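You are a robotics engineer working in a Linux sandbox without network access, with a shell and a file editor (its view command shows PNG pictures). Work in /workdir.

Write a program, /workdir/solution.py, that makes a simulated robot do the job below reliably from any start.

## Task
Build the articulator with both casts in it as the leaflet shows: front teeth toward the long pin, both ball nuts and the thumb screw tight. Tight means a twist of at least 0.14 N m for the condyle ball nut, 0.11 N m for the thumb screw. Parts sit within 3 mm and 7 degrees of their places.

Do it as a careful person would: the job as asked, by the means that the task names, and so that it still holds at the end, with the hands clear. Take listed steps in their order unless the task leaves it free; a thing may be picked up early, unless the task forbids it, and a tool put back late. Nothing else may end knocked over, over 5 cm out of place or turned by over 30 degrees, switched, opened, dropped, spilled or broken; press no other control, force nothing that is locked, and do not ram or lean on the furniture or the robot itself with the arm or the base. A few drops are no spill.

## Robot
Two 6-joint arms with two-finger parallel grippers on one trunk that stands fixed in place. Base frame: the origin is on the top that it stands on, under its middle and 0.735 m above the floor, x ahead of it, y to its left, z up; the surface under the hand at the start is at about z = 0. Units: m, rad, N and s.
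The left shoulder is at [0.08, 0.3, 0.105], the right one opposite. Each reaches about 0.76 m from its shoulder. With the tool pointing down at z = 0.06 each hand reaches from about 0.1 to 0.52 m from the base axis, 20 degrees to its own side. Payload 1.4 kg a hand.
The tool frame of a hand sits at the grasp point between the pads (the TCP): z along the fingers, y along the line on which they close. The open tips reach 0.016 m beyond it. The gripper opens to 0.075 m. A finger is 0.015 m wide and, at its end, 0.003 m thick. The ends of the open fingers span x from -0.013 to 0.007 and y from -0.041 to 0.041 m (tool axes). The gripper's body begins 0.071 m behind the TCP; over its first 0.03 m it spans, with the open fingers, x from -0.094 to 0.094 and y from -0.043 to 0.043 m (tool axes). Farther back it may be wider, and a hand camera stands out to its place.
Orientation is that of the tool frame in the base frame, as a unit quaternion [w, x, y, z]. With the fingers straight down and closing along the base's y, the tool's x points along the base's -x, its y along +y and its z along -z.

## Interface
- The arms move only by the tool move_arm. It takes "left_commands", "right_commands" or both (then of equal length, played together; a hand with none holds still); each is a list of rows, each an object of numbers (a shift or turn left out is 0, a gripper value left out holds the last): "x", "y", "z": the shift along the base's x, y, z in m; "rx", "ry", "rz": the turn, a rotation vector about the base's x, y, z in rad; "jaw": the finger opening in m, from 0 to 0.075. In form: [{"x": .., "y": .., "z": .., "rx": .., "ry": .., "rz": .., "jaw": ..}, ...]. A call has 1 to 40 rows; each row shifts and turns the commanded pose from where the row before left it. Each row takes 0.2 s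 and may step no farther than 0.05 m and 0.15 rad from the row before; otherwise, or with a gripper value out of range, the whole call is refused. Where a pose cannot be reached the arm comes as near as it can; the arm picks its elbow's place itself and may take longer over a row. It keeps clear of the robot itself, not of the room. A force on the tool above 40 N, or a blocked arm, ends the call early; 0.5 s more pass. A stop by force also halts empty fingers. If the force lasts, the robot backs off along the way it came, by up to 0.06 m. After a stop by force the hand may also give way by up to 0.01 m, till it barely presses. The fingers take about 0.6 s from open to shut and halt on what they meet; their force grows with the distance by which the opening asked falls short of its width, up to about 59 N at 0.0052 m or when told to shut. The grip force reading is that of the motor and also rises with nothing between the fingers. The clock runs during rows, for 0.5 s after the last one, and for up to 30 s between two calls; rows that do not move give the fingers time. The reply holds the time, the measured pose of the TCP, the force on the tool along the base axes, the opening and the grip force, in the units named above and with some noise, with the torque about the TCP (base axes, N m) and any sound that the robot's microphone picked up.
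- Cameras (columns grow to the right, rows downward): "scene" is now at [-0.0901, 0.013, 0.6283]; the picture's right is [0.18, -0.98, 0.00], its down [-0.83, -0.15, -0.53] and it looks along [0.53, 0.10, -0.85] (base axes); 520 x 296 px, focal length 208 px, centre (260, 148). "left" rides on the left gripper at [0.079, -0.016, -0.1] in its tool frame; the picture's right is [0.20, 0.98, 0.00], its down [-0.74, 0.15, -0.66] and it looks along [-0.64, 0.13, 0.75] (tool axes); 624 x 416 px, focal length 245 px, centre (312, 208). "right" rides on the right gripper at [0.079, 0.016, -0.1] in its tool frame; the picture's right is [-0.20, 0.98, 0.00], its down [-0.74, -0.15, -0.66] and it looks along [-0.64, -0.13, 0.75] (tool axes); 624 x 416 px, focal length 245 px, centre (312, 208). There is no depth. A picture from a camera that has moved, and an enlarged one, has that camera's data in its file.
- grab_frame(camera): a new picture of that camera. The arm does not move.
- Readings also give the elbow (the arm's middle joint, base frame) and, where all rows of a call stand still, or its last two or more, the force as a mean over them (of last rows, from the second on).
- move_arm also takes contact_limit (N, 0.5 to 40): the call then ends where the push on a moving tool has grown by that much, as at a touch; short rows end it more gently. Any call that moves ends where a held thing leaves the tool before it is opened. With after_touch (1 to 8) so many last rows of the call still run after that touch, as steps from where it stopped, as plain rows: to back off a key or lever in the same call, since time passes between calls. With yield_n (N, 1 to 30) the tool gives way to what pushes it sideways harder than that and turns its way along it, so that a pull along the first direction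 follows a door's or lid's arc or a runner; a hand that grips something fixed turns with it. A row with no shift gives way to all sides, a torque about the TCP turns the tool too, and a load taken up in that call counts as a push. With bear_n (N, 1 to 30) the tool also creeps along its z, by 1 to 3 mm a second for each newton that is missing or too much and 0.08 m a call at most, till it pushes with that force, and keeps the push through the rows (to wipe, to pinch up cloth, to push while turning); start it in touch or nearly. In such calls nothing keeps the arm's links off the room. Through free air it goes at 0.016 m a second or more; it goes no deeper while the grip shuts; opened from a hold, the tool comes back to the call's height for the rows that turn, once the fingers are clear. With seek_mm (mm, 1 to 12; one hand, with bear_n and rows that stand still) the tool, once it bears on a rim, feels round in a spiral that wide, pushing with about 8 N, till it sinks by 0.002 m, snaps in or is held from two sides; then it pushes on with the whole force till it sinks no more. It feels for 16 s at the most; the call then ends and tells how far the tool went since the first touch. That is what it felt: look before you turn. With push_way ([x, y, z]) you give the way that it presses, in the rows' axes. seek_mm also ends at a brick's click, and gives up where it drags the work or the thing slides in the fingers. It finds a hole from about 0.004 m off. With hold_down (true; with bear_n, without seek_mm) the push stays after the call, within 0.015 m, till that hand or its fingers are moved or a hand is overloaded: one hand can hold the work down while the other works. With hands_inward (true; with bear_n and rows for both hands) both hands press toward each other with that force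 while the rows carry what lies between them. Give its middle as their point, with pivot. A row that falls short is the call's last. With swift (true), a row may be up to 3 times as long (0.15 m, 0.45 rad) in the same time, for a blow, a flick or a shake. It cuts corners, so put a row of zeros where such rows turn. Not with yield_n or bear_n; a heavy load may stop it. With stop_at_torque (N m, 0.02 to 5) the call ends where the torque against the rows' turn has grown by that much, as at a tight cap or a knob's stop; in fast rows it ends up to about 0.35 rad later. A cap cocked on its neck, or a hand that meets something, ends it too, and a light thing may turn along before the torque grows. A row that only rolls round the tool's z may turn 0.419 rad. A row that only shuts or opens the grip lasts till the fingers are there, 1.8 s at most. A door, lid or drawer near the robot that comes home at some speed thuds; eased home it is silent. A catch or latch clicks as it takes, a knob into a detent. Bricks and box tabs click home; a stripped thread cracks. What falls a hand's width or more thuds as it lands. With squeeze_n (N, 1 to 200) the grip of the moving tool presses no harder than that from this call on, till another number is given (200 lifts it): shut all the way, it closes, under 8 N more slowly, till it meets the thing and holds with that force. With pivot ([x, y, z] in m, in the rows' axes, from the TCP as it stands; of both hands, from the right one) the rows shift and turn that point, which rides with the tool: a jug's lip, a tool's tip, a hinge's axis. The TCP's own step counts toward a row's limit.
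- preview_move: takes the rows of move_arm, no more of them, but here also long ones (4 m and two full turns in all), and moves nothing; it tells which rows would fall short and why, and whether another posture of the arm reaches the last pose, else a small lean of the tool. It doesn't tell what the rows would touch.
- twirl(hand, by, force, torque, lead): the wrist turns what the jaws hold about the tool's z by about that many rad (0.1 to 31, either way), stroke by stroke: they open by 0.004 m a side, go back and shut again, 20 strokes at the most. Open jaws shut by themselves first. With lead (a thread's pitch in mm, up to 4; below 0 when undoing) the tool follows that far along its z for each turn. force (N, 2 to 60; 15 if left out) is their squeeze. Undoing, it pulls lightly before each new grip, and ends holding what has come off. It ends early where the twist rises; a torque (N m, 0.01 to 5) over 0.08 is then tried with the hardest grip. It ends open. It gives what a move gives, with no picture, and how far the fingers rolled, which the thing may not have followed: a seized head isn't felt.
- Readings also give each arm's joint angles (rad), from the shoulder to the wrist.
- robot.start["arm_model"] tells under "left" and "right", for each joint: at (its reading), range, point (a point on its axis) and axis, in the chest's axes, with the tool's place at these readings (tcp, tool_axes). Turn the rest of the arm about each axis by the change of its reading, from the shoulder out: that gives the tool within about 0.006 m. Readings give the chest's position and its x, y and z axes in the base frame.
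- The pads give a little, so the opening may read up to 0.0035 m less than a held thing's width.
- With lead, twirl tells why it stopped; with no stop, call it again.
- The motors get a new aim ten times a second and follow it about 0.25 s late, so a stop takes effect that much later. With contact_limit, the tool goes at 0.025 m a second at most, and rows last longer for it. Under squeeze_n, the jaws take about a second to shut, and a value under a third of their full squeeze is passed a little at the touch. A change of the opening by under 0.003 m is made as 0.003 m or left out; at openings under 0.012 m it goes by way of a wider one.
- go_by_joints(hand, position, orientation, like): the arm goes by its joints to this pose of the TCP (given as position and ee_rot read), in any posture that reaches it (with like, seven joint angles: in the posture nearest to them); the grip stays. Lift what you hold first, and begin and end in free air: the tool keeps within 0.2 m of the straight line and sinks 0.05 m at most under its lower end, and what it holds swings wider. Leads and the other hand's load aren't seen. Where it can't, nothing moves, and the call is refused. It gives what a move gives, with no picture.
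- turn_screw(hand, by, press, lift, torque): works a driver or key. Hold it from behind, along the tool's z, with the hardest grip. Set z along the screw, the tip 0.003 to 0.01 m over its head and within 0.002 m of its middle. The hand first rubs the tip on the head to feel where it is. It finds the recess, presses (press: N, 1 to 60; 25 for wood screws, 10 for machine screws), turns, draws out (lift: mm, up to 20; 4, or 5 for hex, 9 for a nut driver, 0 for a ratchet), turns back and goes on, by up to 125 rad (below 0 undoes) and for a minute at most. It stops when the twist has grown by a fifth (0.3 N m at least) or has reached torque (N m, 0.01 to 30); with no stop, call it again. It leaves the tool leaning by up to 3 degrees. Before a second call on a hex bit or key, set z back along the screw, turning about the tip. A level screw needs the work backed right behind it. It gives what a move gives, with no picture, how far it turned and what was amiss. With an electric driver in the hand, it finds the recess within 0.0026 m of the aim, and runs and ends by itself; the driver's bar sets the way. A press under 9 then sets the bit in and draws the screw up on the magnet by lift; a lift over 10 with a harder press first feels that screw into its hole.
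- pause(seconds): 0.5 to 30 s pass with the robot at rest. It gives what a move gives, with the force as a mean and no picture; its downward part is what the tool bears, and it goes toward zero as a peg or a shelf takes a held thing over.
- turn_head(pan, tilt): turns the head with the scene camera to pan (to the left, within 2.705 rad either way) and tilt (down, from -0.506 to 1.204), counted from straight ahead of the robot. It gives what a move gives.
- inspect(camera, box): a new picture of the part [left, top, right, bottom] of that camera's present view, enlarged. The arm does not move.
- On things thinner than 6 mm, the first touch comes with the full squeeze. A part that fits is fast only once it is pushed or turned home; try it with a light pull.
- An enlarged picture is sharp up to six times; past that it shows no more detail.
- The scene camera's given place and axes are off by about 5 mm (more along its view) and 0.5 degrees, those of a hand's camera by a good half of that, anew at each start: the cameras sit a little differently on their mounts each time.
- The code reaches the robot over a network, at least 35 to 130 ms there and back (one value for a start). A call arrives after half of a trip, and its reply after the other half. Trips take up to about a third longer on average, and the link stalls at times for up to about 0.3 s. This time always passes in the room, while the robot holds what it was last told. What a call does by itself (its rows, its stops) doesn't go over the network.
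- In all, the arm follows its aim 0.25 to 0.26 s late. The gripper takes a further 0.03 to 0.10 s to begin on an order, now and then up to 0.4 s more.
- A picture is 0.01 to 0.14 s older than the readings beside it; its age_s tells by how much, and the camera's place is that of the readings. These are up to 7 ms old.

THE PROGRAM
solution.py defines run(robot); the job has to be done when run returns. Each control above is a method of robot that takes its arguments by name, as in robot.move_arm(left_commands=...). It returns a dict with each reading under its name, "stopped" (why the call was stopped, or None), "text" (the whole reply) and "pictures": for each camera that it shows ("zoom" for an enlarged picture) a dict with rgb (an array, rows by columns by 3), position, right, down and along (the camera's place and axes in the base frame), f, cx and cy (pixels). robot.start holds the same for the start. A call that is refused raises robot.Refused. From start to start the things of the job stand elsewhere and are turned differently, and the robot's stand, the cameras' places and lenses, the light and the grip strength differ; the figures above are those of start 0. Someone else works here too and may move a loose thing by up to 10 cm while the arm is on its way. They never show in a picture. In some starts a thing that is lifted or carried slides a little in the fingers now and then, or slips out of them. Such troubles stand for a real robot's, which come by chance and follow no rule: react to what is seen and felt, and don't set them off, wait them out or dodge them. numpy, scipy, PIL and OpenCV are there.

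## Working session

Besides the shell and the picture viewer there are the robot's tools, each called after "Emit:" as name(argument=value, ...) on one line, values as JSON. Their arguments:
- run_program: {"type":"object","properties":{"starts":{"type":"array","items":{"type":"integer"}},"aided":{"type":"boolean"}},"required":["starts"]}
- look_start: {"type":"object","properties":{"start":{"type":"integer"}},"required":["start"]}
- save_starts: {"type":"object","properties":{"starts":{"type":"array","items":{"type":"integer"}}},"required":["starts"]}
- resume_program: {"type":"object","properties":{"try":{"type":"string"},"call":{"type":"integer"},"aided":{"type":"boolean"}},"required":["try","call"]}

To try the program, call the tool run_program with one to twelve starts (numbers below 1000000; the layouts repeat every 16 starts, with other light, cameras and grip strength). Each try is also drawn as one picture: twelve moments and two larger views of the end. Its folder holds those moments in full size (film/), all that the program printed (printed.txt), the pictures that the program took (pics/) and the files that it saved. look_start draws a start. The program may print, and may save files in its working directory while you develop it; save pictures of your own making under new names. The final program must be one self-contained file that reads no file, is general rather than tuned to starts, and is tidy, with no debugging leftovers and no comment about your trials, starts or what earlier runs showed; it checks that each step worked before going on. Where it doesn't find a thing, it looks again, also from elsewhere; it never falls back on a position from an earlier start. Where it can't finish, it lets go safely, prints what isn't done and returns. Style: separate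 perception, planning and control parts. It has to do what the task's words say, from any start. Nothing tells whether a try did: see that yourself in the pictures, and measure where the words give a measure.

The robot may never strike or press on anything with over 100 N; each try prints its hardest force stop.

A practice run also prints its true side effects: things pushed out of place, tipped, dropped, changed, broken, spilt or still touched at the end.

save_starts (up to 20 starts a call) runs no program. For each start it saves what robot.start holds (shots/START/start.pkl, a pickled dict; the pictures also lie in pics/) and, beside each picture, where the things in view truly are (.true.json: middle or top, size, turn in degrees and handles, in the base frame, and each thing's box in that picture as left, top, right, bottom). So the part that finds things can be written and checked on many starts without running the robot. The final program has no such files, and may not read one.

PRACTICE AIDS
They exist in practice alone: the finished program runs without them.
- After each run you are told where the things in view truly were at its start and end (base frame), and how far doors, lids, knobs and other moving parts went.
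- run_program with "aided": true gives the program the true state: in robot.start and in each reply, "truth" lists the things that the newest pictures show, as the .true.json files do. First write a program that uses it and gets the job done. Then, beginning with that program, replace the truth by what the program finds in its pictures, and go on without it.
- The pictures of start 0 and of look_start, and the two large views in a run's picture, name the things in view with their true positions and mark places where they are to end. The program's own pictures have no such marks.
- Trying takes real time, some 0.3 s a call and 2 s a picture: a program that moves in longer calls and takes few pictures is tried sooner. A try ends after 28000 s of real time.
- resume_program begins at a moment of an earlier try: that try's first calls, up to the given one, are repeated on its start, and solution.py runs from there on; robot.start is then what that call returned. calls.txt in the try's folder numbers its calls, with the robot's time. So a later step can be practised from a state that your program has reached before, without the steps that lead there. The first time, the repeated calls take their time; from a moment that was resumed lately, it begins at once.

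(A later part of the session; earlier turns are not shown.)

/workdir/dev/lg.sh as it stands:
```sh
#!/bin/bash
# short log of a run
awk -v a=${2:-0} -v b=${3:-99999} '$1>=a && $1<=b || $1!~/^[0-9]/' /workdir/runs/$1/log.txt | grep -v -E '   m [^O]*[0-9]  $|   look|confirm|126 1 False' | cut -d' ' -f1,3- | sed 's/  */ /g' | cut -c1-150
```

Emit:
run_program(starts=[63,64,65,66,67,68,69,70,71,72,73,74])

```text
start 63: the program ran to its end; ended at 2022 s after 1371 calls; force stops 0; side effects: none; picture: runs/023_start63/film.png
truly, at the start (base frame, m): pillar middle [0.348, 0.42, 0.038], turned -102.0 degrees; pillar middle [0.336, 0.367, 0.038], turned -102.0 degrees; cross bar middle [0.513, 0.308, 0.021], turned -102.0 degrees; incisal table middle [0.207, -0.184, 0.014], turned -102.0 degrees; lower mounting plate middle [0.321, 0.298, 0.015], turned -102.0 degrees; lower cast middle [0.388, 0.192, 0.025], turned -102.0 degrees; wax bite middle [0.477, 0.173, 0.014], turned -102.0 degrees; upper cast middle [0.293, 0.202, 0.029], turned -102.0 degrees; upper mounting plate middle [0.437, -0.126, 0.021], turned -102.0 degrees; upper arm middle [0.33, -0.266, 0.025], turned -102.0 degrees; incisal pin middle [0.185, -0.292, 0.064], turned -102.0 degrees; condyle ball nut middle [0.432, 0.387, 0.023], turned -102.0 degrees; condyle ball nut middle [0.421, 0.333, 0.023], turned -102.0 degrees; thumb screw middle [0.194, -0.242, 0.038], turned -102.0 degrees; articulator base middle [0.349, 0.047, 0.055], turned -102.0 degrees; articulator work board middle [0.354, 0.046, 0.019], turned -102.0 degrees
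truly, at the end (base frame, m): pillar middle [0.429, 0.088, 0.051], turned -149.0 degrees; pillar middle [0.408, -0.02, 0.051], turned -173.0 degrees; cross bar middle [0.418, 0.035, 0.086], turned 79.0 degrees; incisal table middle [0.282, 0.061, 0.028], turned -56.0 degrees; lower cast middle [0.338, 0.05, 0.047], turned -103.0 degrees; wax bite middle [0.339, 0.05, 0.066], turned -104.0 degrees; upper cast middle [0.339, 0.05, 0.084], turned -103.0 degrees; upper mounting plate middle [0.341, 0.05, 0.106], turned -103.0 degrees; upper arm middle [0.348, 0.049, 0.119], turned -102.0 degrees; incisal pin middle [0.282, 0.063, 0.089], turned -73.0 degrees; condyle ball nut middle [0.408, -0.02, 0.106], turned 155.0 degrees; condyle ball nut middle [0.429, 0.088, 0.106], turned -56.0 degrees; thumb screw middle [0.341, 0.05, 0.121], turned -38.0 degrees
217 TEST DROP ball nut
223 Trying again: the ball nut slipped out of the fingers.
1371 not done: 0 []

start 64: the program ran to its end; ended at 1967 s after 1310 calls; force stops 0; side effects: none; picture: runs/023_start64/film.png
truly, at the start (base frame, m): pillar middle [0.317, 0.446, 0.038], turned -96.0 degrees; pillar middle [0.311, 0.391, 0.038], turned -96.0 degrees; cross bar middle [0.494, 0.353, 0.021], turned -96.0 degrees; incisal table middle [0.246, -0.17, 0.014], turned -96.0 degrees; lower mounting plate middle [0.305, 0.321, 0.015], turned -96.0 degrees; lower cast middle [0.383, 0.223, 0.025], turned -96.0 degrees; wax bite middle [0.473, 0.215, 0.014], turned -96.0 degrees; upper cast middle [0.288, 0.222, 0.029], turned -96.0 degrees; upper mounting plate middle [0.468, -0.087, 0.021], turned -96.0 degrees; upper arm middle [0.378, -0.239, 0.025], turned -96.0 degrees; incisal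 pin middle [0.236, -0.281, 0.064], turned -96.0 degrees; condyle ball nut middle [0.405, 0.422, 0.023], turned -96.0 degrees; condyle ball nut middle [0.4, 0.367, 0.023], turned -96.0 degrees; thumb screw middle [0.24, -0.23, 0.038], turned -96.0 degrees; articulator base middle [0.361, 0.074, 0.055], turned -96.0 degrees; articulator work board middle [0.366, 0.074, 0.019], turned -96.0 degrees
truly, at the end (base frame, m): pillar middle [0.436, 0.124, 0.051], turned -134.0 degrees; pillar middle [0.427, 0.014, 0.051], turned -151.0 degrees; cross bar middle [0.432, 0.07, 0.086], turned 85.0 degrees; incisal table middle [0.293, 0.081, 0.028], turned -68.0 degrees; lower cast middle [0.35, 0.076, 0.047], turned -97.0 degrees; wax bite middle [0.35, 0.077, 0.066], turned -97.0 degrees; upper cast middle [0.35, 0.077, 0.084], turned -98.0 degrees; upper mounting plate middle [0.352, 0.077, 0.106], turned -99.0 degrees; upper arm middle [0.36, 0.076, 0.119], turned -96.0 degrees; incisal pin middle [0.293, 0.083, 0.089], turned -19.0 degrees; condyle ball nut middle [0.436, 0.124, 0.106], turned 89.0 degrees; condyle ball nut middle [0.426, 0.014, 0.106], turned -152.0 degrees; thumb screw middle [0.352, 0.077, 0.121], turned -99.0 degrees
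420 Trying again: the ball nut is not where it was.
441 TEST DROP ball nut
447 Trying again: the ball nut slipped out of the fingers.
1310 not done: 0 []

start 65: the program ran to its end; ended at 1968 s after 1350 calls; force stops 0; side effects: none; picture: runs/023_start65/film.png
truly, at the start (base frame, m): pillar middle [0.312, 0.458, 0.038], turned -95.0 degrees; pillar middle [0.307, 0.403, 0.038], turned -95.0 degrees; cross bar middle [0.49, 0.368, 0.021], turned -95.0 degrees; incisal table middle [0.251, -0.159, 0.014], turned -95.0 degrees; lower mounting plate middle [0.301, 0.333, 0.015], turned -95.0 degrees; lower cast middle [0.382, 0.236, 0.025], turned -95.0 degrees; wax bite middle [0.471, 0.229, 0.014], turned -95.0 degrees; upper cast middle [0.286, 0.234, 0.029], turned -95.0 degrees; upper mounting plate middle [0.471, -0.072, 0.021], turned -95.0 degrees; upper arm middle [0.384, -0.225, 0.025], turned -95.0 degrees; incisal pin middle [0.242, -0.27, 0.064], turned -95.0 degrees; condyle ball nut middle [0.4, 0.435, 0.023], turned -95.0 degrees; condyle ball nut middle [0.396, 0.381, 0.023], turned -95.0 degrees; thumb screw middle [0.246, -0.219, 0.038], turned -95.0 degrees; articulator base middle [0.362, 0.087, 0.055], turned -95.0 degrees; articulator work board middle [0.366, 0.087, 0.019], turned -95.0 degrees
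truly, at the end (base frame, m): pillar middle [0.43, 0.029, 0.051], turned -149.0 degrees; pillar middle [0.437, 0.139, 0.051], turned -127.0 degrees; cross bar middle [0.433, 0.085, 0.086], turned 86.0 degrees; incisal table middle [0.294, 0.093, 0.028], turned -83.0 degrees; lower cast middle [0.351, 0.088, 0.047], turned -96.0 degrees; upper cast middle [0.352, 0.088, 0.084], turned -95.0 degrees; upper arm middle [0.361, 0.089, 0.12], turned -94.0 degrees; incisal pin middle [0.294, 0.093, 0.089], turned -5.0 degrees; thumb screw middle [0.344, -0.152, 0.017], turned 175.0 degrees
1036 TEST DROP thumb screw
1041 Trying again: the thumb screw slipped out of the fingers.
1105 Trying again: the left arm stopped short.
1176 Trying again: the right arm stopped short.
1295 Trying again: the right arm stopped short.
1333 Trying again: the right arm stopped short.
1336 Trying again: the right arm stopped short.
1339 Trying again: the right arm stopped short.
1342 Trying again: the right arm stopped short.
1345 Trying again: the right arm stopped short.
1347 Stopped: the thumb screw could not be fitted
1350 not done: 1 ['thumb screw']

start 66: the program ran to its end; ended at 1859 s after 1265 calls; force stops 0; side effects: none; picture: runs/023_start66/film.png
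truly, at the start (base frame, m): pillar middle [0.353, 0.418, 0.038], turned -100.0 degrees; pillar middle [0.343, 0.364, 0.038], turned -100.0 degrees; cross bar middle [0.521, 0.31, 0.021], turned -100.0 degrees; incisal table middle [0.231, -0.19, 0.014], turned -100.0 degrees; lower mounting plate middle [0.33, 0.295, 0.015], turned -100.0 degrees; lower cast middle [0.401, 0.19, 0.025], turned -100.0 degrees; wax bite middle [0.489, 0.174, 0.014], turned -100.0 degrees; upper cast middle [0.305, 0.198, 0.029], turned -100.0 degrees; upper mounting plate middle [0.459, -0.126, 0.021], turned -100.0 degrees; upper arm middle [0.357, -0.269, 0.025], turned -100.0 degrees; incisal pin middle [0.212, -0.3, 0.064], turned -100.0 degrees; condyle ball nut middle [0.439, 0.387, 0.023], turned -100.0 degrees; condyle ball nut middle [0.429, 0.332, 0.023], turned -100.0 degrees; thumb screw middle [0.22, -0.249, 0.038], turned -100.0 degrees; articulator base middle [0.366, 0.044, 0.055], turned -100.0 degrees; articulator work board middle [0.371, 0.043, 0.019], turned -100.0 degrees
truly, at the end (base frame, m): pillar middle [0.446, 0.085, 0.051], turned -139.0 degrees; pillar middle [0.425, -0.023, 0.051], turned -156.0 degrees; cross bar middle [0.435, 0.031, 0.086], turned 79.0 degrees; incisal table middle [0.298, 0.058, 0.028], turned -43.0 degrees; lower cast middle [0.355, 0.047, 0.047], turned -101.0 degrees; wax bite middle [0.355, 0.046, 0.066], turned -101.0 degrees; upper cast middle [0.354, 0.046, 0.084], turned -103.0 degrees; upper mounting plate middle [0.356, 0.046, 0.106], turned -103.0 degrees; upper arm middle [0.364, 0.045, 0.119], turned -101.0 degrees; incisal pin middle [0.298, 0.058, 0.089], turned -26.0 degrees; condyle ball nut middle [0.445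, 0.085, 0.106], turned -128.0 degrees; condyle ball nut middle [0.425, -0.023, 0.106], turned -157.0 degrees; thumb screw middle [0.356, 0.046, 0.121], turned -50.0 degrees
367 Trying again: the ball nut is not where it was.
992 TEST DROP thumb screw
997 Trying again: the thumb screw slipped out of the fingers.
1265 not done: 0 []

start 67: the program ran to its end; ended at 1319 s after 960 calls; force stops 0; side effects: none; picture: runs/023_start67/film.png
truly, at the start (base frame, m): pillar middle [0.18, 0.498, 0.038], turned -81.0 degrees; pillar middle [0.188, 0.443, 0.038], turned -81.0 degrees; cross bar middle [0.374, 0.451, 0.021], turned -81.0 degrees; incisal table middle [0.263, -0.117, 0.014], turned -81.0 degrees; lower mounting plate middle [0.199, 0.374, 0.015], turned -81.0 degrees; lower cast middle [0.299, 0.298, 0.025], turned -81.0 degrees; wax bite middle [0.388, 0.312, 0.014], turned -81.0 degrees; upper cast middle [0.207, 0.274, 0.029], turned -81.0 degrees; upper mounting plate middle [0.458, 0.019, 0.021], turned -81.0 degrees; upper arm middle [0.408, -0.15, 0.025], turned -81.0 degrees; incisal pin middle [0.28, -0.226, 0.064], turned -81.0 degrees; condyle ball nut middle [0.271, 0.496, 0.023], turned -81.0 degrees; condyle ball nut middle [0.279, 0.442, 0.023], turned -81.0 degrees; thumb screw middle [0.272, -0.176, 0.038], turned -81.0 degrees
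truly, at the end (base frame, m): pillar middle [0.392, 0.105, 0.051], turned -177.0 degrees; pillar middle [0.376, 0.214, 0.051], turned -160.0 degrees; cross bar middle [0.383, 0.16, 0.086], turned 98.0 degrees; incisal table middle [0.246, 0.139, 0.028], turned -65.0 degrees; lower cast middle [0.301, 0.148, 0.047], turned -82.0 degrees; wax bite middle [0.301, 0.149, 0.066], turned -82.0 degrees; upper cast middle [0.301, 0.149, 0.084], turned -82.0 degrees; upper mounting plate middle [0.303, 0.148, 0.106], turned -82.0 degrees; upper arm middle [0.312, 0.149, 0.12], turned -81.0 degrees; incisal pin middle [0.244, -0.196, 0.033], turned 126.0 degrees; condyle ball nut middle [0.375, 0.214, 0.106], turned -154.0 degrees; condyle ball nut middle [0.391, 0.106, 0.106], turned -151.0 degrees; thumb screw middle [0.271, -0.175, 0.038], turned -84.0 degrees
849 TEST DROP incisal pin
854 Trying again: the incisal pin slipped out of the fingers.
869 Trying again: the incisal pin is not where it was.
879 Trying again: the incisal pin is not where it was.
889 Trying again: the right arm stopped short.
899 Trying again: the right arm stopped short.
909 Trying again: the right arm stopped short.
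919 Trying again: the right arm stopped short.
929 Trying again: the right arm stopped short.
940 Trying again: the right arm stopped short.
955 Trying again: the right arm stopped short.
957 Stopped: the incisal pin could not be fitted
960 not done: 2 ['incisal pin', 'thumb screw']

start 68: the program ran to its end; ended at 1275 s after 852 calls; force stops 0; side effects: none; picture: runs/023_start68/film.png
truly, at the start (base frame, m): pillar middle [0.159, 0.531, 0.038], turned -77.0 degrees; pillar middle [0.171, 0.477, 0.038], turned -77.0 degrees; cross bar middle [0.356, 0.498, 0.021], turned -77.0 degrees; incisal table middle [0.284, -0.076, 0.014], turned -77.0 degrees; lower mounting plate middle [0.186, 0.409, 0.015], turned -77.0 degrees; lower cast middle [0.291, 0.34, 0.025], turned -77.0 degrees; wax bite middle [0.379, 0.36, 0.014], turned -77.0 degrees; upper cast middle [0.201, 0.31, 0.029], turned -77.0 degrees; upper mounting plate middle [0.469, 0.072, 0.021], turned -77.0 degrees; upper arm middle [0.43, -0.1, 0.025], turned -77.0 degrees; incisal pin middle [0.309, -0.184, 0.064], turned -77.0 degrees; condyle ball nut middle [0.25, 0.536, 0.023], turned -77.0 degrees; condyle ball nut middle [0.262, 0.482, 0.023], turned -77.0 degrees; thumb screw middle [0.297, -0.135, 0.038], turned -77.0 degrees; articulator base middle [0.317, 0.192, 0.055], turned -77.0 degrees; articulator work board middle [0.321, 0.193, 0.019], turned -77.0 degrees
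truly, at the end (base frame, m): pillar middle [0.374, 0.262, 0.051], turned 118.0 degrees; pillar middle [0.397, 0.155, 0.051], turned -165.0 degrees; cross bar middle [0.385, 0.209, 0.086], turned 102.0 degrees; incisal table middle [0.248, 0.178, 0.028], turned -67.0 degrees; lower mounting plate middle [0.199, 0.366, 0.032], turned -135.0 degrees; lower cast middle [0.291, 0.34, 0.025], turned -77.0 degrees; wax bite middle [0.379, 0.36, 0.014], turned -77.0 degrees; upper cast middle [0.201, 0.31, 0.029], turned -77.0 degrees; upper mounting plate middle [0.469, 0.073, 0.021], turned -77.0 degrees; upper arm middle [0.43, -0.1, 0.025], turned -77.0 degrees; incisal pin middle [0.308, -0.184, 0.064], turned -77.0 degrees; condyle ball nut middle [0.373, 0.262, 0.106], turned -166.0 degrees; condyle ball nut middle [0.397, 0.155, 0.106], turned -153.0 degrees; thumb screw middle [0.297, -0.135, 0.038], turned -77.0 degrees
109 TEST DROP pillar
114 Trying again: the pillar slipped out of the fingers.
271 Trying again: the ball nut is not where it was.
766 TEST DROP lower plate
771 Trying again: the lower plate slipped out of the fingers.
849 Stopped: the lower plate was not found
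852 not done: 8 ['lower plate', 'lower cast']

start 69: the program ran to its end; ended at 2059 s after 1366 calls; force stops 0; side effects: none; picture: runs/023_start69/film.png
truly, at the start (base frame, m): pillar middle [0.245, 0.488, 0.038], turned -89.0 degrees; pillar middle [0.246, 0.433, 0.038], turned -89.0 degrees; cross bar middle [0.431, 0.416, 0.021], turned -89.0 degrees; incisal table middle [0.246, -0.132, 0.014], turned -89.0 degrees; lower mounting plate middle [0.247, 0.363, 0.015], turned -89.0 degrees; lower cast middle [0.337, 0.275, 0.025], turned -89.0 degrees; wax bite middle [0.427, 0.277, 0.014], turned -89.0 degrees; upper cast middle [0.242, 0.263, 0.029], turned -89.0 degrees; upper mounting plate middle [0.457, -0.023, 0.021], turned -89.0 degrees; upper arm middle [0.384, -0.185, 0.025], turned -89.0 degrees; incisal pin middle [0.248, -0.243, 0.064], turned -89.0 degrees; condyle ball nut middle [0.335, 0.475, 0.023], turned -89.0 degrees; condyle ball nut middle [0.336, 0.42, 0.023], turned -89.0 degrees; thumb screw middle [0.247, -0.192, 0.038], turned -89.0 degrees; articulator work board middle [0.336, 0.125, 0.019], turned -89.0 degrees; articulator base middle [0.332, 0.125, 0.055], turned -89.0 degrees
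truly, at the end (base frame, m): pillar middle [0.402, 0.182, 0.051], turned -151.0 degrees; pillar middle [0.404, 0.072, 0.051], turned -142.0 degrees; cross bar middle [0.403, 0.127, 0.086], turned 91.0 degrees; incisal table middle [0.263, 0.124, 0.028], turned -73.0 degrees; lower cast middle [0.321, 0.125, 0.047], turned -90.0 degrees; wax bite middle [0.321, 0.126, 0.066], turned -90.0 degrees; upper cast middle [0.32, 0.126, 0.084], turned -92.0 degrees; upper mounting plate middle [0.323, 0.127, 0.106], turned -93.0 degrees; upper arm middle [0.33, 0.127, 0.119], turned -90.0 degrees; incisal pin middle [0.263, 0.125, 0.089], turned -48.0 degrees; condyle ball nut middle [0.403, 0.072, 0.106], turned -152.0 degrees; condyle ball nut middle [0.401, 0.182, 0.106], turned -144.0 degrees; thumb screw middle [0.323, 0.127, 0.121], turned -105.0 degrees
765 Trying again: the lower cast is not where it was.
832 TEST DROP wax bite
837 Trying again: the wax bite slipped out of the fingers.
899 TEST DROP upper cast
904 Trying again: the upper cast slipped out of the fingers.
1045 TEST DROP upper arm
1050 Trying again: the upper arm slipped out of the fingers.
1366 not done: 0 []

start 70: the program ran to its end; ended at 2060 s after 1329 calls; force stops 0; side effects: none; picture: runs/023_start70/film.png
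truly, at the start (base frame, m): pillar middle [0.202, 0.482, 0.038], turned -82.0 degrees; cross bar middle [0.396, 0.435, 0.021], turned -82.0 degrees; incisal table middle [0.283, -0.133, 0.014], turned -82.0 degrees; lower mounting plate middle [0.221, 0.359, 0.015], turned -82.0 degrees; lower cast middle [0.321, 0.282, 0.025], turned -82.0 degrees; wax bite middle [0.41, 0.296, 0.014], turned -82.0 degrees; upper cast middle [0.228, 0.259, 0.029], turned -82.0 degrees; upper mounting plate middle [0.478, 0.002, 0.021], turned -82.0 degrees; upper arm middle [0.427, -0.167, 0.025], turned -82.0 degrees; incisal pin middle [0.297, -0.24, 0.064], turned -83.0 degrees; condyle ball nut middle [0.294, 0.481, 0.023], turned -82.0 degrees; condyle ball nut middle [0.302, 0.426, 0.023], turned -82.0 degrees; thumb screw middle [0.291, -0.192, 0.038], turned -82.0 degrees; articulator base middle [0.335, 0.133, 0.055], turned -82.0 degrees; articulator work board middle [0.34, 0.134, 0.019], turned -82.0 degrees; leaflet middle [0.607, 0.158, 0.133], turned -81.0 degrees
truly, at the end (base frame, m): pillar middle [0.41, 0.212, 0.051], turned -153.0 degrees; pillar middle [0.434, 0.104, 0.051], turned -170.0 degrees; cross bar middle [0.421, 0.159, 0.086], turned 102.0 degrees; incisal table middle [0.286, 0.129, 0.028], turned -110.0 degrees; lower cast middle [0.342, 0.142, 0.047], turned -79.0 degrees; wax bite middle [0.341, 0.142, 0.066], turned -79.0 degrees; upper cast middle [0.341, 0.142, 0.084], turned -81.0 degrees; upper mounting plate middle [0.342, 0.143, 0.106], turned -82.0 degrees; upper arm middle [0.351, 0.144, 0.119], turned -79.0 degrees; incisal pin middle [0.285, 0.131, 0.089], turned -47.0 degrees; condyle ball nut middle [0.433, 0.105, 0.106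], turned -155.0 degrees; condyle ball nut middle [0.41, 0.212, 0.106], turned -92.0 degrees; thumb screw middle [0.342, 0.143, 0.121], turned 167.0 degrees
156 TEST DROP cross bar
161 Trying again: the cross bar slipped out of the fingers.
179 Trying again: the cross bar slipped out of the fingers.
650 TEST DROP incisal table
655 Trying again: the incisal table slipped out of the fingers.
1056 TEST DROP thumb screw
1062 Trying again: the thumb screw slipped out of the fingers.
1113 Trying again: the articulator is not where it was.
1329 not done: 0 []

start 71: the program ran to its end; ended at 1920 s after 1294 calls; force stops 0; side effects: none; picture: runs/023_start71/film.png
truly, at the start (base frame, m): pillar middle [0.348, 0.393, 0.038], turned -100.0 degrees; pillar middle [0.338, 0.339, 0.038], turned -100.0 degrees; cross bar middle [0.517, 0.288, 0.021], turned -100.0 degrees; incisal table middle [0.231, -0.216, 0.014], turned -100.0 degrees; lower mounting plate middle [0.326, 0.27, 0.015], turned -100.0 degrees; lower cast middle [0.397, 0.166, 0.025], turned -100.0 degrees; wax bite middle [0.486, 0.151, 0.014], turned -100.0 degrees; upper cast middle [0.302, 0.173, 0.029], turned -100.0 degrees; upper mounting plate middle [0.459, -0.149, 0.021], turned -100.0 degrees; upper arm middle [0.357, -0.294, 0.025], turned -100.0 degrees; incisal pin middle [0.213, -0.325, 0.064], turned -100.0 degrees; condyle ball nut middle [0.434, 0.363, 0.023], turned -100.0 degrees; condyle ball nut middle [0.424, 0.309, 0.023], turned -100.0 degrees; thumb screw middle [0.221, -0.275, 0.038], turned -100.0 degrees; articulator base middle [0.364, 0.02, 0.055], turned -100.0 degrees; articulator work board middle [0.368, 0.019, 0.019], turned -100.0 degrees
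truly, at the end (base frame, m): pillar middle [0.443, 0.063, 0.051], turned -138.0 degrees; pillar middle [0.424, -0.045, 0.051], turned -150.0 degrees; cross bar middle [0.433, 0.009, 0.086], turned 80.0 degrees; incisal table middle [0.296, 0.032, 0.028], turned -66.0 degrees; lower cast middle [0.353, 0.022, 0.047], turned -100.0 degrees; wax bite middle [0.353, 0.023, 0.066], turned -101.0 degrees; upper cast middle [0.353, 0.023, 0.084], turned -102.0 degrees; upper mounting plate middle [0.355, 0.023, 0.106], turned -103.0 degrees; upper arm middle [0.362, 0.021, 0.119], turned -100.0 degrees; incisal pin middle [0.296, 0.033, 0.089], turned 5.0 degrees; condyle ball nut middle [0.442, 0.063, 0.106], turned -154.0 degrees; condyle ball nut middle [0.424, -0.045, 0.106], turned -156.0 degrees; thumb screw middle [0.355, 0.023, 0.121], turned -36.0 degrees
728 Trying again: the wax bite is not where it was.
871 Trying again: the upper cast doesn't sit right.
1294 not done: 0 []

start 72: the program ran to its end; ended at 1715 s after 1191 calls; force stops 0; side effects: none; picture: runs/023_start72/film.png
truly, at the start (base frame, m): cross bar middle [0.446, 0.397, 0.021], turned -91.0 degrees; incisal table middle [0.243, -0.145, 0.014], turned -91.0 degrees; lower mounting plate middle [0.26, 0.35, 0.015], turned -91.0 degrees; lower cast middle [0.347, 0.258, 0.025], turned -91.0 degrees; wax bite middle [0.437, 0.257, 0.014], turned -91.0 degrees; upper cast middle [0.252, 0.25, 0.029], turned -91.0 degrees; upper mounting plate middle [0.457, -0.044, 0.021], turned -91.0 degrees; upper arm middle [0.38, -0.202, 0.025], turned -91.0 degrees; incisal pin middle [0.242, -0.256, 0.064], turned -91.0 degrees; condyle ball nut middle [0.352, 0.458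, 0.023], turned -91.0 degrees; condyle ball nut middle [0.351, 0.403, 0.023], turned -91.0 degrees; thumb screw middle [0.242, -0.205, 0.038], turned -91.0 degrees; articulator base middle [0.337, 0.108, 0.055], turned -91.0 degrees; articulator work board middle [0.342, 0.108, 0.019], turned -91.0 degrees; leaflet middle [0.605, 0.082, 0.133], turned -90.0 degrees
truly, at the end (base frame, m): pillar middle [0.407, 0.053, 0.051], turned -169.0 degrees; pillar middle [0.409, 0.163, 0.051], turned -127.0 degrees; cross bar middle [0.407, 0.109, 0.086], turned 89.0 degrees; incisal table middle [0.268, 0.11, 0.028], turned -43.0 degrees; lower cast middle [0.325, 0.109, 0.047], turned -92.0 degrees; wax bite middle [0.325, 0.11, 0.066], turned -93.0 degrees; upper cast middle [0.325, 0.11, 0.084], turned -94.0 degrees; upper mounting plate middle [0.327, 0.111, 0.106], turned -95.0 degrees; upper arm middle [0.335, 0.11, 0.119], turned -92.0 degrees; incisal pin middle [0.268, 0.111, 0.089], turned -32.0 degrees; condyle ball nut middle [0.408, 0.163, 0.106], turned -165.0 degrees; condyle ball nut middle [0.406, 0.053, 0.106], turned -147.0 degrees; thumb screw middle [0.327, 0.111, 0.121], turned -104.0 degrees
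1191 not done: 0 []

start 73: the program ran to its end; ended at 1876 s after 1328 calls; force stops 0; side effects: none; picture: runs/023_start73/film.png
truly, at the start (base frame, m): pillar middle [0.323, 0.446, 0.038], turned -100.0 degrees; pillar middle [0.313, 0.392, 0.038], turned -100.0 degrees; cross bar middle [0.492, 0.339, 0.021], turned -100.0 degrees; incisal table middle [0.203, -0.162, 0.014], turned -100.0 degrees; lower mounting plate middle [0.301, 0.323, 0.015], turned -100.0 degrees; lower cast middle [0.371, 0.219, 0.025], turned -100.0 degrees; wax bite middle [0.46, 0.203, 0.014], turned -100.0 degrees; upper cast middle [0.276, 0.226, 0.029], turned -100.0 degrees; upper mounting plate middle [0.431, -0.097, 0.021], turned -100.0 degrees; upper arm middle [0.329, -0.241, 0.025], turned -100.0 degrees; incisal pin middle [0.184, -0.272, 0.064], turned -100.0 degrees; condyle ball nut middle [0.409, 0.415, 0.023], turned -100.0 degrees; condyle ball nut middle [0.399, 0.361, 0.023], turned -100.0 degrees; thumb screw middle [0.193, -0.221, 0.038], turned -100.0 degrees; articulator base middle [0.338, 0.072, 0.055], turned -100.0 degrees; articulator work board middle [0.342, 0.072, 0.019], turned -100.0 degrees
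truly, at the end (base frame, m): pillar middle [0.397, 0.006, 0.051], turned -171.0 degrees; pillar middle [0.417, 0.114, 0.051], turned 174.0 degrees; cross bar middle [0.407, 0.06, 0.086], turned 80.0 degrees; incisal table middle [0.27, 0.085, 0.028], turned -65.0 degrees; lower cast middle [0.326, 0.075, 0.047], turned -102.0 degrees; wax bite middle [0.327, 0.075, 0.066], turned -102.0 degrees; upper cast middle [0.326, 0.074, 0.084], turned -102.0 degrees; upper mounting plate middle [0.328, 0.075, 0.106], turned -103.0 degrees; upper arm middle [0.336, 0.073, 0.119], turned -101.0 degrees; incisal pin middle [0.27, 0.085, 0.089], turned -88.0 degrees; condyle ball nut middle [0.397, 0.006, 0.106], turned -168.0 degrees; condyle ball nut middle [0.417, 0.115, 0.106], turned -159.0 degrees; thumb screw middle [0.328, 0.075, 0.121], turned -37.0 degrees
205 Trying again: the pillar doesn't go on.
1328 not done: 0 []

start 74: the program ran to its end; ended at 1711 s after 1179 calls; force stops 0; side effects: none; picture: runs/023_start74/film.png
truly, at the start (base frame, m): pillar middle [0.154, 0.513, 0.038], turned -78.0 degrees; pillar middle [0.165, 0.459, 0.038], turned -78.0 degrees; cross bar middle [0.35, 0.477, 0.021], turned -78.0 degrees; incisal table middle [0.27, -0.096, 0.014], turned -78.0 degrees; lower cast middle [0.284, 0.32, 0.025], turned -78.0 degrees; wax bite middle [0.372, 0.339, 0.014], turned -78.0 degrees; upper cast middle [0.193, 0.291, 0.029], turned -78.0 degrees; upper mounting plate middle [0.457, 0.05, 0.021], turned -78.0 degrees; upper arm middle [0.416, -0.122, 0.025], turned -78.0 degrees; incisal pin middle [0.293, -0.205, 0.064], turned -78.0 degrees; condyle ball nut middle [0.245, 0.517, 0.023], turned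 -78.0 degrees; thumb screw middle [0.282, -0.155, 0.038], turned -78.0 degrees; articulator base middle [0.307, 0.172, 0.055], turned -78.0 degrees; leaflet middle [0.562, 0.236, 0.133], turned -78.0 degrees; articulator work board middle [0.311, 0.173, 0.019], turned -78.0 degrees
truly, at the end (base frame, m): pillar middle [0.387, 0.133, 0.051], turned 176.0 degrees; pillar middle [0.365, 0.24, 0.051], turned -158.0 degrees; cross bar middle [0.376, 0.186, 0.086], turned 102.0 degrees; incisal table middle [0.238, 0.158, 0.028], turned -60.0 degrees; lower cast middle [0.295, 0.171, 0.047], turned -79.0 degrees; wax bite middle [0.296, 0.171, 0.066], turned -80.0 degrees; upper cast middle [0.295, 0.171, 0.084], turned -82.0 degrees; upper mounting plate middle [0.297, 0.172, 0.106], turned -82.0 degrees; upper arm middle [0.304, 0.173, 0.119], turned -79.0 degrees; incisal pin middle [0.239, 0.16, 0.089], turned -34.0 degrees; condyle ball nut middle [0.364, 0.241, 0.106], turned -153.0 degrees; condyle ball nut middle [0.386, 0.133, 0.106], turned -149.0 degrees; thumb screw middle [0.297, 0.172, 0.121], turned -75.0 degrees
735 Trying again: the wax bite is not where it was.
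1179 not done: 0 []
```

```bash
cd /workdir; dev/lg.sh 023_start70 1030 1140 | cut -c1-220 | head -150
```

```text
1039 == after place incisal pin [.9 -.4 .6 .1 -.7 .0]
1039 == checkpoint pick thumb screw
1039 grasp right tilt 30 heading 24 width 25/39 2s
1056 == checkpoint place thumb screw
1056 !! TEST DROP thumb screw
1062 !! Trying again: the thumb screw slipped out of the fingers.
1062 == checkpoint recover 
1067 verified [.86 .90] [211 -178 2] [.6 -.7 .4]
1068 verified [.68 .69] [245 -217 2] [-.7 .6 .4]
1069 verified [.50 .55] [242 -218 12] [-.5 .8 -.0]
1069 search thumb screw [.71 .65 .55 .92 .89 .73 .60 .59 .59 .50 .41] True [220 -190 9][.6 -.7 .4]
1069 == checkpoint pick thumb screw
1069 grasp right tilt 48 heading 127 width 25/39 via [294 -194 22] [.0 .0 1.0] 2s
1113 !! Trying again: the articulator is not where it was.
1113 == checkpoint recover 
1119 verified [0.98 1.00] [346 139 8] [-.0 .0 1.0]
1119 search base [.82 .47 .42] True [356 142 56][-.0 .0 1.0]
1119 == checkpoint place thumb screw
```

```bash
cd /workdir/dev; cat src/j_job.py
```

```text
# =============================================================================================
# The job
# =============================================================================================

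class Job:
    PARK = {"left": (1.15, 0.1, 1.55, 1.2, 0, 0), "right": (-0.5, 0.1, 1.55, 1.2, 0, 0)}
    TRIES = 10

    def __init__(self, robot):
        self.robot = robot
        hands = [Hand(side, robot.start) for side in ("left", "right")]
        self.scene = Scene(robot, hands)
        self.planner = Planner(self.scene)
        self.arms = {hand: Arm(robot, hand, self.planner) for hand in hands}
        self.chance, self.sought = np.random.default_rng(0), set()

    def park(self, hand):
        goal = hand.chain.forward(self.PARK[hand.side])
        if not near(difference(hand.read, goal), 20, 20, 8):
            self.arms[hand].travel(goal)

    def look_at(self, hand, point):
        self.park(self.scene.other(hand))
        self.arms[hand].travel(self.planner.lookout(hand, point), None if hand.load else WIDEST)
        return self.scene.look(hand)

    def stations(self):
        return apply(self.scene.board.T, [[-0.02, y, 0] for y in (-0.12, -0.28, 0.05, 0.2, 0.33)])

    def nearest_hand(self, point):
        return min(self.scene.hands, key=lambda h: norm(h.chain.foot - point) + bool(h.load))

    def survey(self):
        """Finds the board by the scene camera, and the kit by that and by the hands' cameras."""
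        scene = self.scene
        for hand, arm in self.arms.items():
            scene.calibrate(hand, self.robot.start["pictures"][hand.side])
            way = [hand.read, self.planner.raised(hand, hand.read, 0.19, 20 * MM),
                   hand.chain.forward(self.PARK[hand.side])]
            arm.follow(self.planner.by_joints(hand.chain, way)[::-2][::-1])
        for pan, tilt in ((0.2, 1.0), (0.45, 0.85), (-0.05, 1.15)):
            self.robot.turn_head(pan=pan, tilt=tilt)
            view = scene.overview(grid(np.eye(4), *scene.WORK_AREA, 0.2))
            if scene.find_board(view):
                break
        else:
            raise Unfinished("the articulator's base was not found")
        scene.find_kit(view)
        left, right = scene.hands
        for hand, point in zip((right, right, left, left, left), self.stations()):
            with contextlib.suppress(Mishap):
                fit = self.look_at(hand, point)
                if fit.trusted:
                    scene.find_kit(fit.views[0])

    def find(self, part):
        """Looks for a missing thing: round where it was last seen, and then all over the board."""
        scene, points = self.scene, list(self.stations())
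        if part.cov is not None:
            last = part.middle * [1, 1, 0]
            ring = [last + 0.07 * rot_z(a)[0] for a in np.arange(3) * math.tau / 3]
            points = [last] + ring + sorted(points, key=lambda p: norm(p - last))
        for point in points + list(self.stations() - [0.08, 0, 0]):
            if part.pose_known:
                break
            aside = self.chance.uniform(-0.015, 0.015, 3)
            with contextlib.suppress(Mishap):
                fit = self.look_at(self.nearest_hand(point), point + aside)
                scene.find_stray(fit.views[0], part, point)
                if fit.trusted:
                    scene.find_kit(fit.views[0])

    def reconsider(self, part):
        """Takes a fresh look at a part that gave trouble, in case it lies another way up."""
        if part in self.scene.things() and part.parent not in self.arms:
            point = part.middle * [1, 1, 0]
            aside = self.chance.uniform(-0.03, 0.03, 3)
            fit = self.look_at(self.nearest_hand(point), point + aside)
            self.scene.find_stray(fit.views[0], part, point)

    def take_stock(self, part):
        """Finds the base and the part at all costs; other missing things get one search each."""
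        scene = self.scene
        for thing in [scene.base, scene.holder, part] + scene.parts:
            needed = thing in (scene.base, part)
            if not thing.pose_known and (needed or thing not in self.sought):
                self.find(thing)
                self.sought.add(thing)
            if needed and not thing.pose_known:
                raise Unfinished(f"the {thing.name} was not found")

    def pick(self, part, failed):
        """Takes a part up; if it cannot go to its seat from there, sets it down better for that."""
        for twin in (t for t in self.scene.things() if t.kind is part.kind and t.parent is None):
            if stands(twin.T) and not stands(part.T):
                part.stand_in(twin)
        grasp, berth = self.planner.next_move(part, failed)
        if not grasp and part.kind is PILLAR and not stands(part.T):
            part.reverse()
            grasp, berth = self.planner.next_move(part, failed)
        if not grasp:
            raise Mishap(f"no hand can bring the {part.name} to its place")
        arm = self.arms[grasp.hand]
        self.park(self.scene.other(grasp.hand))
        try:
            Picking(self.scene, arm, part, grasp).run()
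        finally:
            if part.pose_known:
                failed.append(grasp)
        if berth:
            SettingDown(self.scene, arm, berth).run()

    def place(self, part):
        Fitting(self.scene, self.arms[part.parent]).run()

    def tighten(self, part):
        hand, *stroke = self.planner.sweep(part)
        self.park(self.scene.other(hand))
        Screwing(self.scene, self.arms[hand], part, *stroke).run()

    def put_back(self, arm):
        """Sets a hand's load down at the first berth that works; failing that, where it is."""
        for berth in self.planner.berths(arm.hand.load):
            with contextlib.suppress(Mishap):
                arm.withdraw()
                SettingDown(self.scene, arm, berth).run()
            if not arm.hand.load:
                return
        arm.unload()
        arm.withdraw(2 * Planner.LIFT)

    def recover(self):
        """Frees both hands after a mishap: what they hold goes back, and they rise clear."""
        for hand, arm in self.arms.items():
            with contextlib.suppress(Mishap):
                if not hand.load and arm.reply[hand.side + "_grip_force"] > 3:
                    arm.grip(min(WIDEST, hand.width + RELEASE))
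                arm.withdraw()
                if hand.load and self.scene.base.pose_known:
                    self.put_back(arm)

    def loose_bearer(self, part):
        """The part under this one, if that has left its place and bears nothing else."""
        scene = self.scene
        bearer = scene.named(part.kind.on)
        if bearer is scene.parts[scene.parts.index(part) - 1] and not scene.is_seated(bearer):
            return bearer
        return None

    def mount(self, part):
        """Fits one part, and tightens it if it has a thread; tries again after a mishap."""
        scene, failed = self.scene, []
        for attempt in range(self.TRIES):
            try:
                if attempt:
                    self.reconsider(part)
                self.take_stock(part)
                if bearer := self.loose_bearer(part):
                    if part.parent is scene.base:
                        self.pick(part, failed)
                    if part.parent in self.arms:
                        self.put_back(self.arms[part.parent])
                    self.mount(bearer)
                if not scene.is_seated(part) and part.parent not in self.arms:
                    self.pick(part, failed)
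                if part.parent in self.arms:
                    self.place(part)
                if scene.is_seated(part) and not self.loose_bearer(part):
                    if part.kind.thread and not part.tight:
                        self.tighten(part)
                    return
            except Mishap as mishap:
                print(f"Trying again: {mishap}.")
                self.recover()
        raise Unfinished(f"the {part.name} could not be fitted")

    def build(self):
        for part in self.scene.parts:
            self.mount(part)

    def stand_back(self):
        """Lets go of anything still held, and takes both hands away from the work."""
        for hand, arm in self.arms.items():
            with contextlib.suppress(Mishap):
                if hand.load:
                    self.put_back(arm)
                arm.withdraw()
                self.park(hand)

    def report(self):
        scene = self.scene
        for part in scene.parts:
            if not scene.is_seated(part):
                print(f"Not done: the {part.name} is not in its place.")
            elif part.kind.thread and not part.tight:
                print(f"Not done: the {part.name} is not tight.")


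def run(robot):
    job = Job(robot)
    try:
        job.survey()
        job.build()
    except (Unfinished, Mishap, robot.Refused) as reason:
        print(f"Stopped: {reason}.")
    job.stand_back()
    job.report()
```

```bash
cd /workdir; cat dev/lg.sh; awk '$1>=1085 && $1<=1125' runs/023_start70/log.txt | cut -c1-260 | head -90
```

```text
#!/bin/bash
# short log of a run
awk -v a=${2:-0} -v b=${3:-99999} '$1>=a && $1<=b || $1!~/^[0-9]/' /workdir/runs/$1/log.txt | grep -v -E '   m [^O]*[0-9]  $|   look|confirm|126 1 False' | cut -d' ' -f1,3- | sed 's/  */ /g' | cut -c1-150
1086 1620s   look r 2 0.90 [.7 .1 1.1]  {'wax bite': (0.54, 37)} base [.4 -.2 1.3]
1086 1620s   confirm thumb screw 0.95/169
1087 1623s    m squeeze=40.0 r=2 [1.0 1.6 1.0 .4 -.3 -.0] F [-3 -2 16] T 0.06 w 23.8 36  
1088 1625s    m r=5 [-5.1 -4.1 -17.9 -1.4 1.2 .1] F [0 -1 -2] T 0.0 w 23.8 37  
1090 1625s   look r 2 0.90 [.3 -.5 -1.2] load 0.99/137 mv 1.0,2.1 {'wax bite': (0.51, 40)} base [.6 -.1 1.3]
1091 1634s    m r=40 [-31.9 1.5 -12.7 -.6 -13.5 18.6] F [-2 0 -1] T 0.07 w 23.8 36  
1092 1636s    m r=7 [-16.1 -2.5 -14.7 -2.5 2.7 1.3] F [-6 1 -0] T -0.04 w 23.8 36  
1095 1636s   look r 3 0.89 [1.0 3.6 -.5] load 0.98/196 mv 1.3,0.9  base [.6 .2 1.4]
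1096 1640s    m r=12 [-13.4 -2.5 -3.7 -1.4 4.3 1.0] F [-6 -0 -1] T 0.07 w 23.8 36  
1097 1643s    m r=11 [-12.9 -2.3 -3.2 -1.3 3.2 1.1] F [-9 -0 -0] T 0.13 w 23.8 36  
1098 1646s    m r=11 [-12.3 -1.5 -2.6 -1.5 3.3 .9] F [-8 -2 0] T 0.18 w 23.8 36  
1101 1646s   look r 3 0.90 [-2.4 -1.0 -.4] load 0.96/201 mv 0.3,0.5  base [.6 .5 1.4]
1102 1650s    m r=11 [-14.2 -2.1 -2.7 -1.5 4.2 .6] F [-13 -4 1] T 0.21 w 23.8 35  
1103 1652s    m r=11 [-13.7 -1.3 -2.8 -1.3 4.1 .3] F [-17 -5 2] T 0.26 w 23.8 36  
1104 1655s    m r=11 [-13.3 .2 -3.2 -1.0 4.0 .1] F [-18 -7 4] T 0.28 w 23.8 36  
1107 1655s   look r 3 0.90 [-1.9 -1.4 -.7] load 0.97/198 mv 0.8,1.0  base [.6 .6 1.4]
1108 1659s    m r=11 [12.5 5.1 -4.4 1.9 -2.6 -2.4] F [-17 -5 2] T 0.15 w 24.1 37  
1109 1662s    m r=11 [12.7 2.6 -1.5 1.1 -4.2 1.3] F [-16 -1 -2] T 0.16 w 24.1 36  
1110 1664s    m r=11 [66.8 -.8 21.1 5.2 -18.8 -4.2] F [0 -0 -0] T -0.01 w 24.1 36  
1113 1664s   look r 3 0.46 [.0 .0 .0] load 0.99/181 mv 0.1,0.2 {'holder': (0.58, 232)} base [.6 .6 1.4]
1113 1664s !! Trying again: the articulator is not where it was.
1113 1664s == checkpoint recover 
1114 1666s    m l=2 [.3 -.2 .3 -.0 -.1 -.1] F [0 2 -1] T 0.01 w 23.2 0  
1115 1667s    m r=2 [-.4 -.3 .0 .0 .1 -.1] F [2 -1 -1] T 0.01 w 23.8 36  
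1116 1671s    m r=14 [1.7 .2 -1.2 .8 .4 .2] F [0 1 -3] T -0.03 w 23.8 36  
1117 1675s    m l=20 [2.8 -1.6 2.8 -.3 -.2 .2] F [1 -0 1] T 0.0 w 74.8 0  
1118 1675s   look l 1 0.40 [.0 .0 .0]  {'holder': (0.47, 70)} base [.6 .6 1.4]
1119 1675s   verified [0.98 1.00] [346 139 8] [-.0 .0 1.0]
1119 1675s   search base [.82 .47 .42] True [356 142 56][-.0 .0 1.0]
1119 1675s == checkpoint place thumb screw
1120 1688s    m r=28 [-.2 -2.2 2.9 -.3 -.7 -.1] F [-2 -2 -1] T 0.0 w 23.8 36  
1123 1688s   look r 3 0.93 [-11.1 1.2 -6.5] load 0.91/144 mv 0.5,0.6 seat [-4.1 -.4 27.0 -1.7 -1.0 .0]  base [12.4 8.8 4.6]
1124 1692s    m r=11 [-1.1 .7 -1.0 -.2 .2 -.2] F [2 1 1] T -0.01 w 23.8 36  
1125 1695s    m r=10 [-1.0 -.1 -2.5 -.2 .3 .0] F [1 1 0] T 0.01 w 23.8 36  
```

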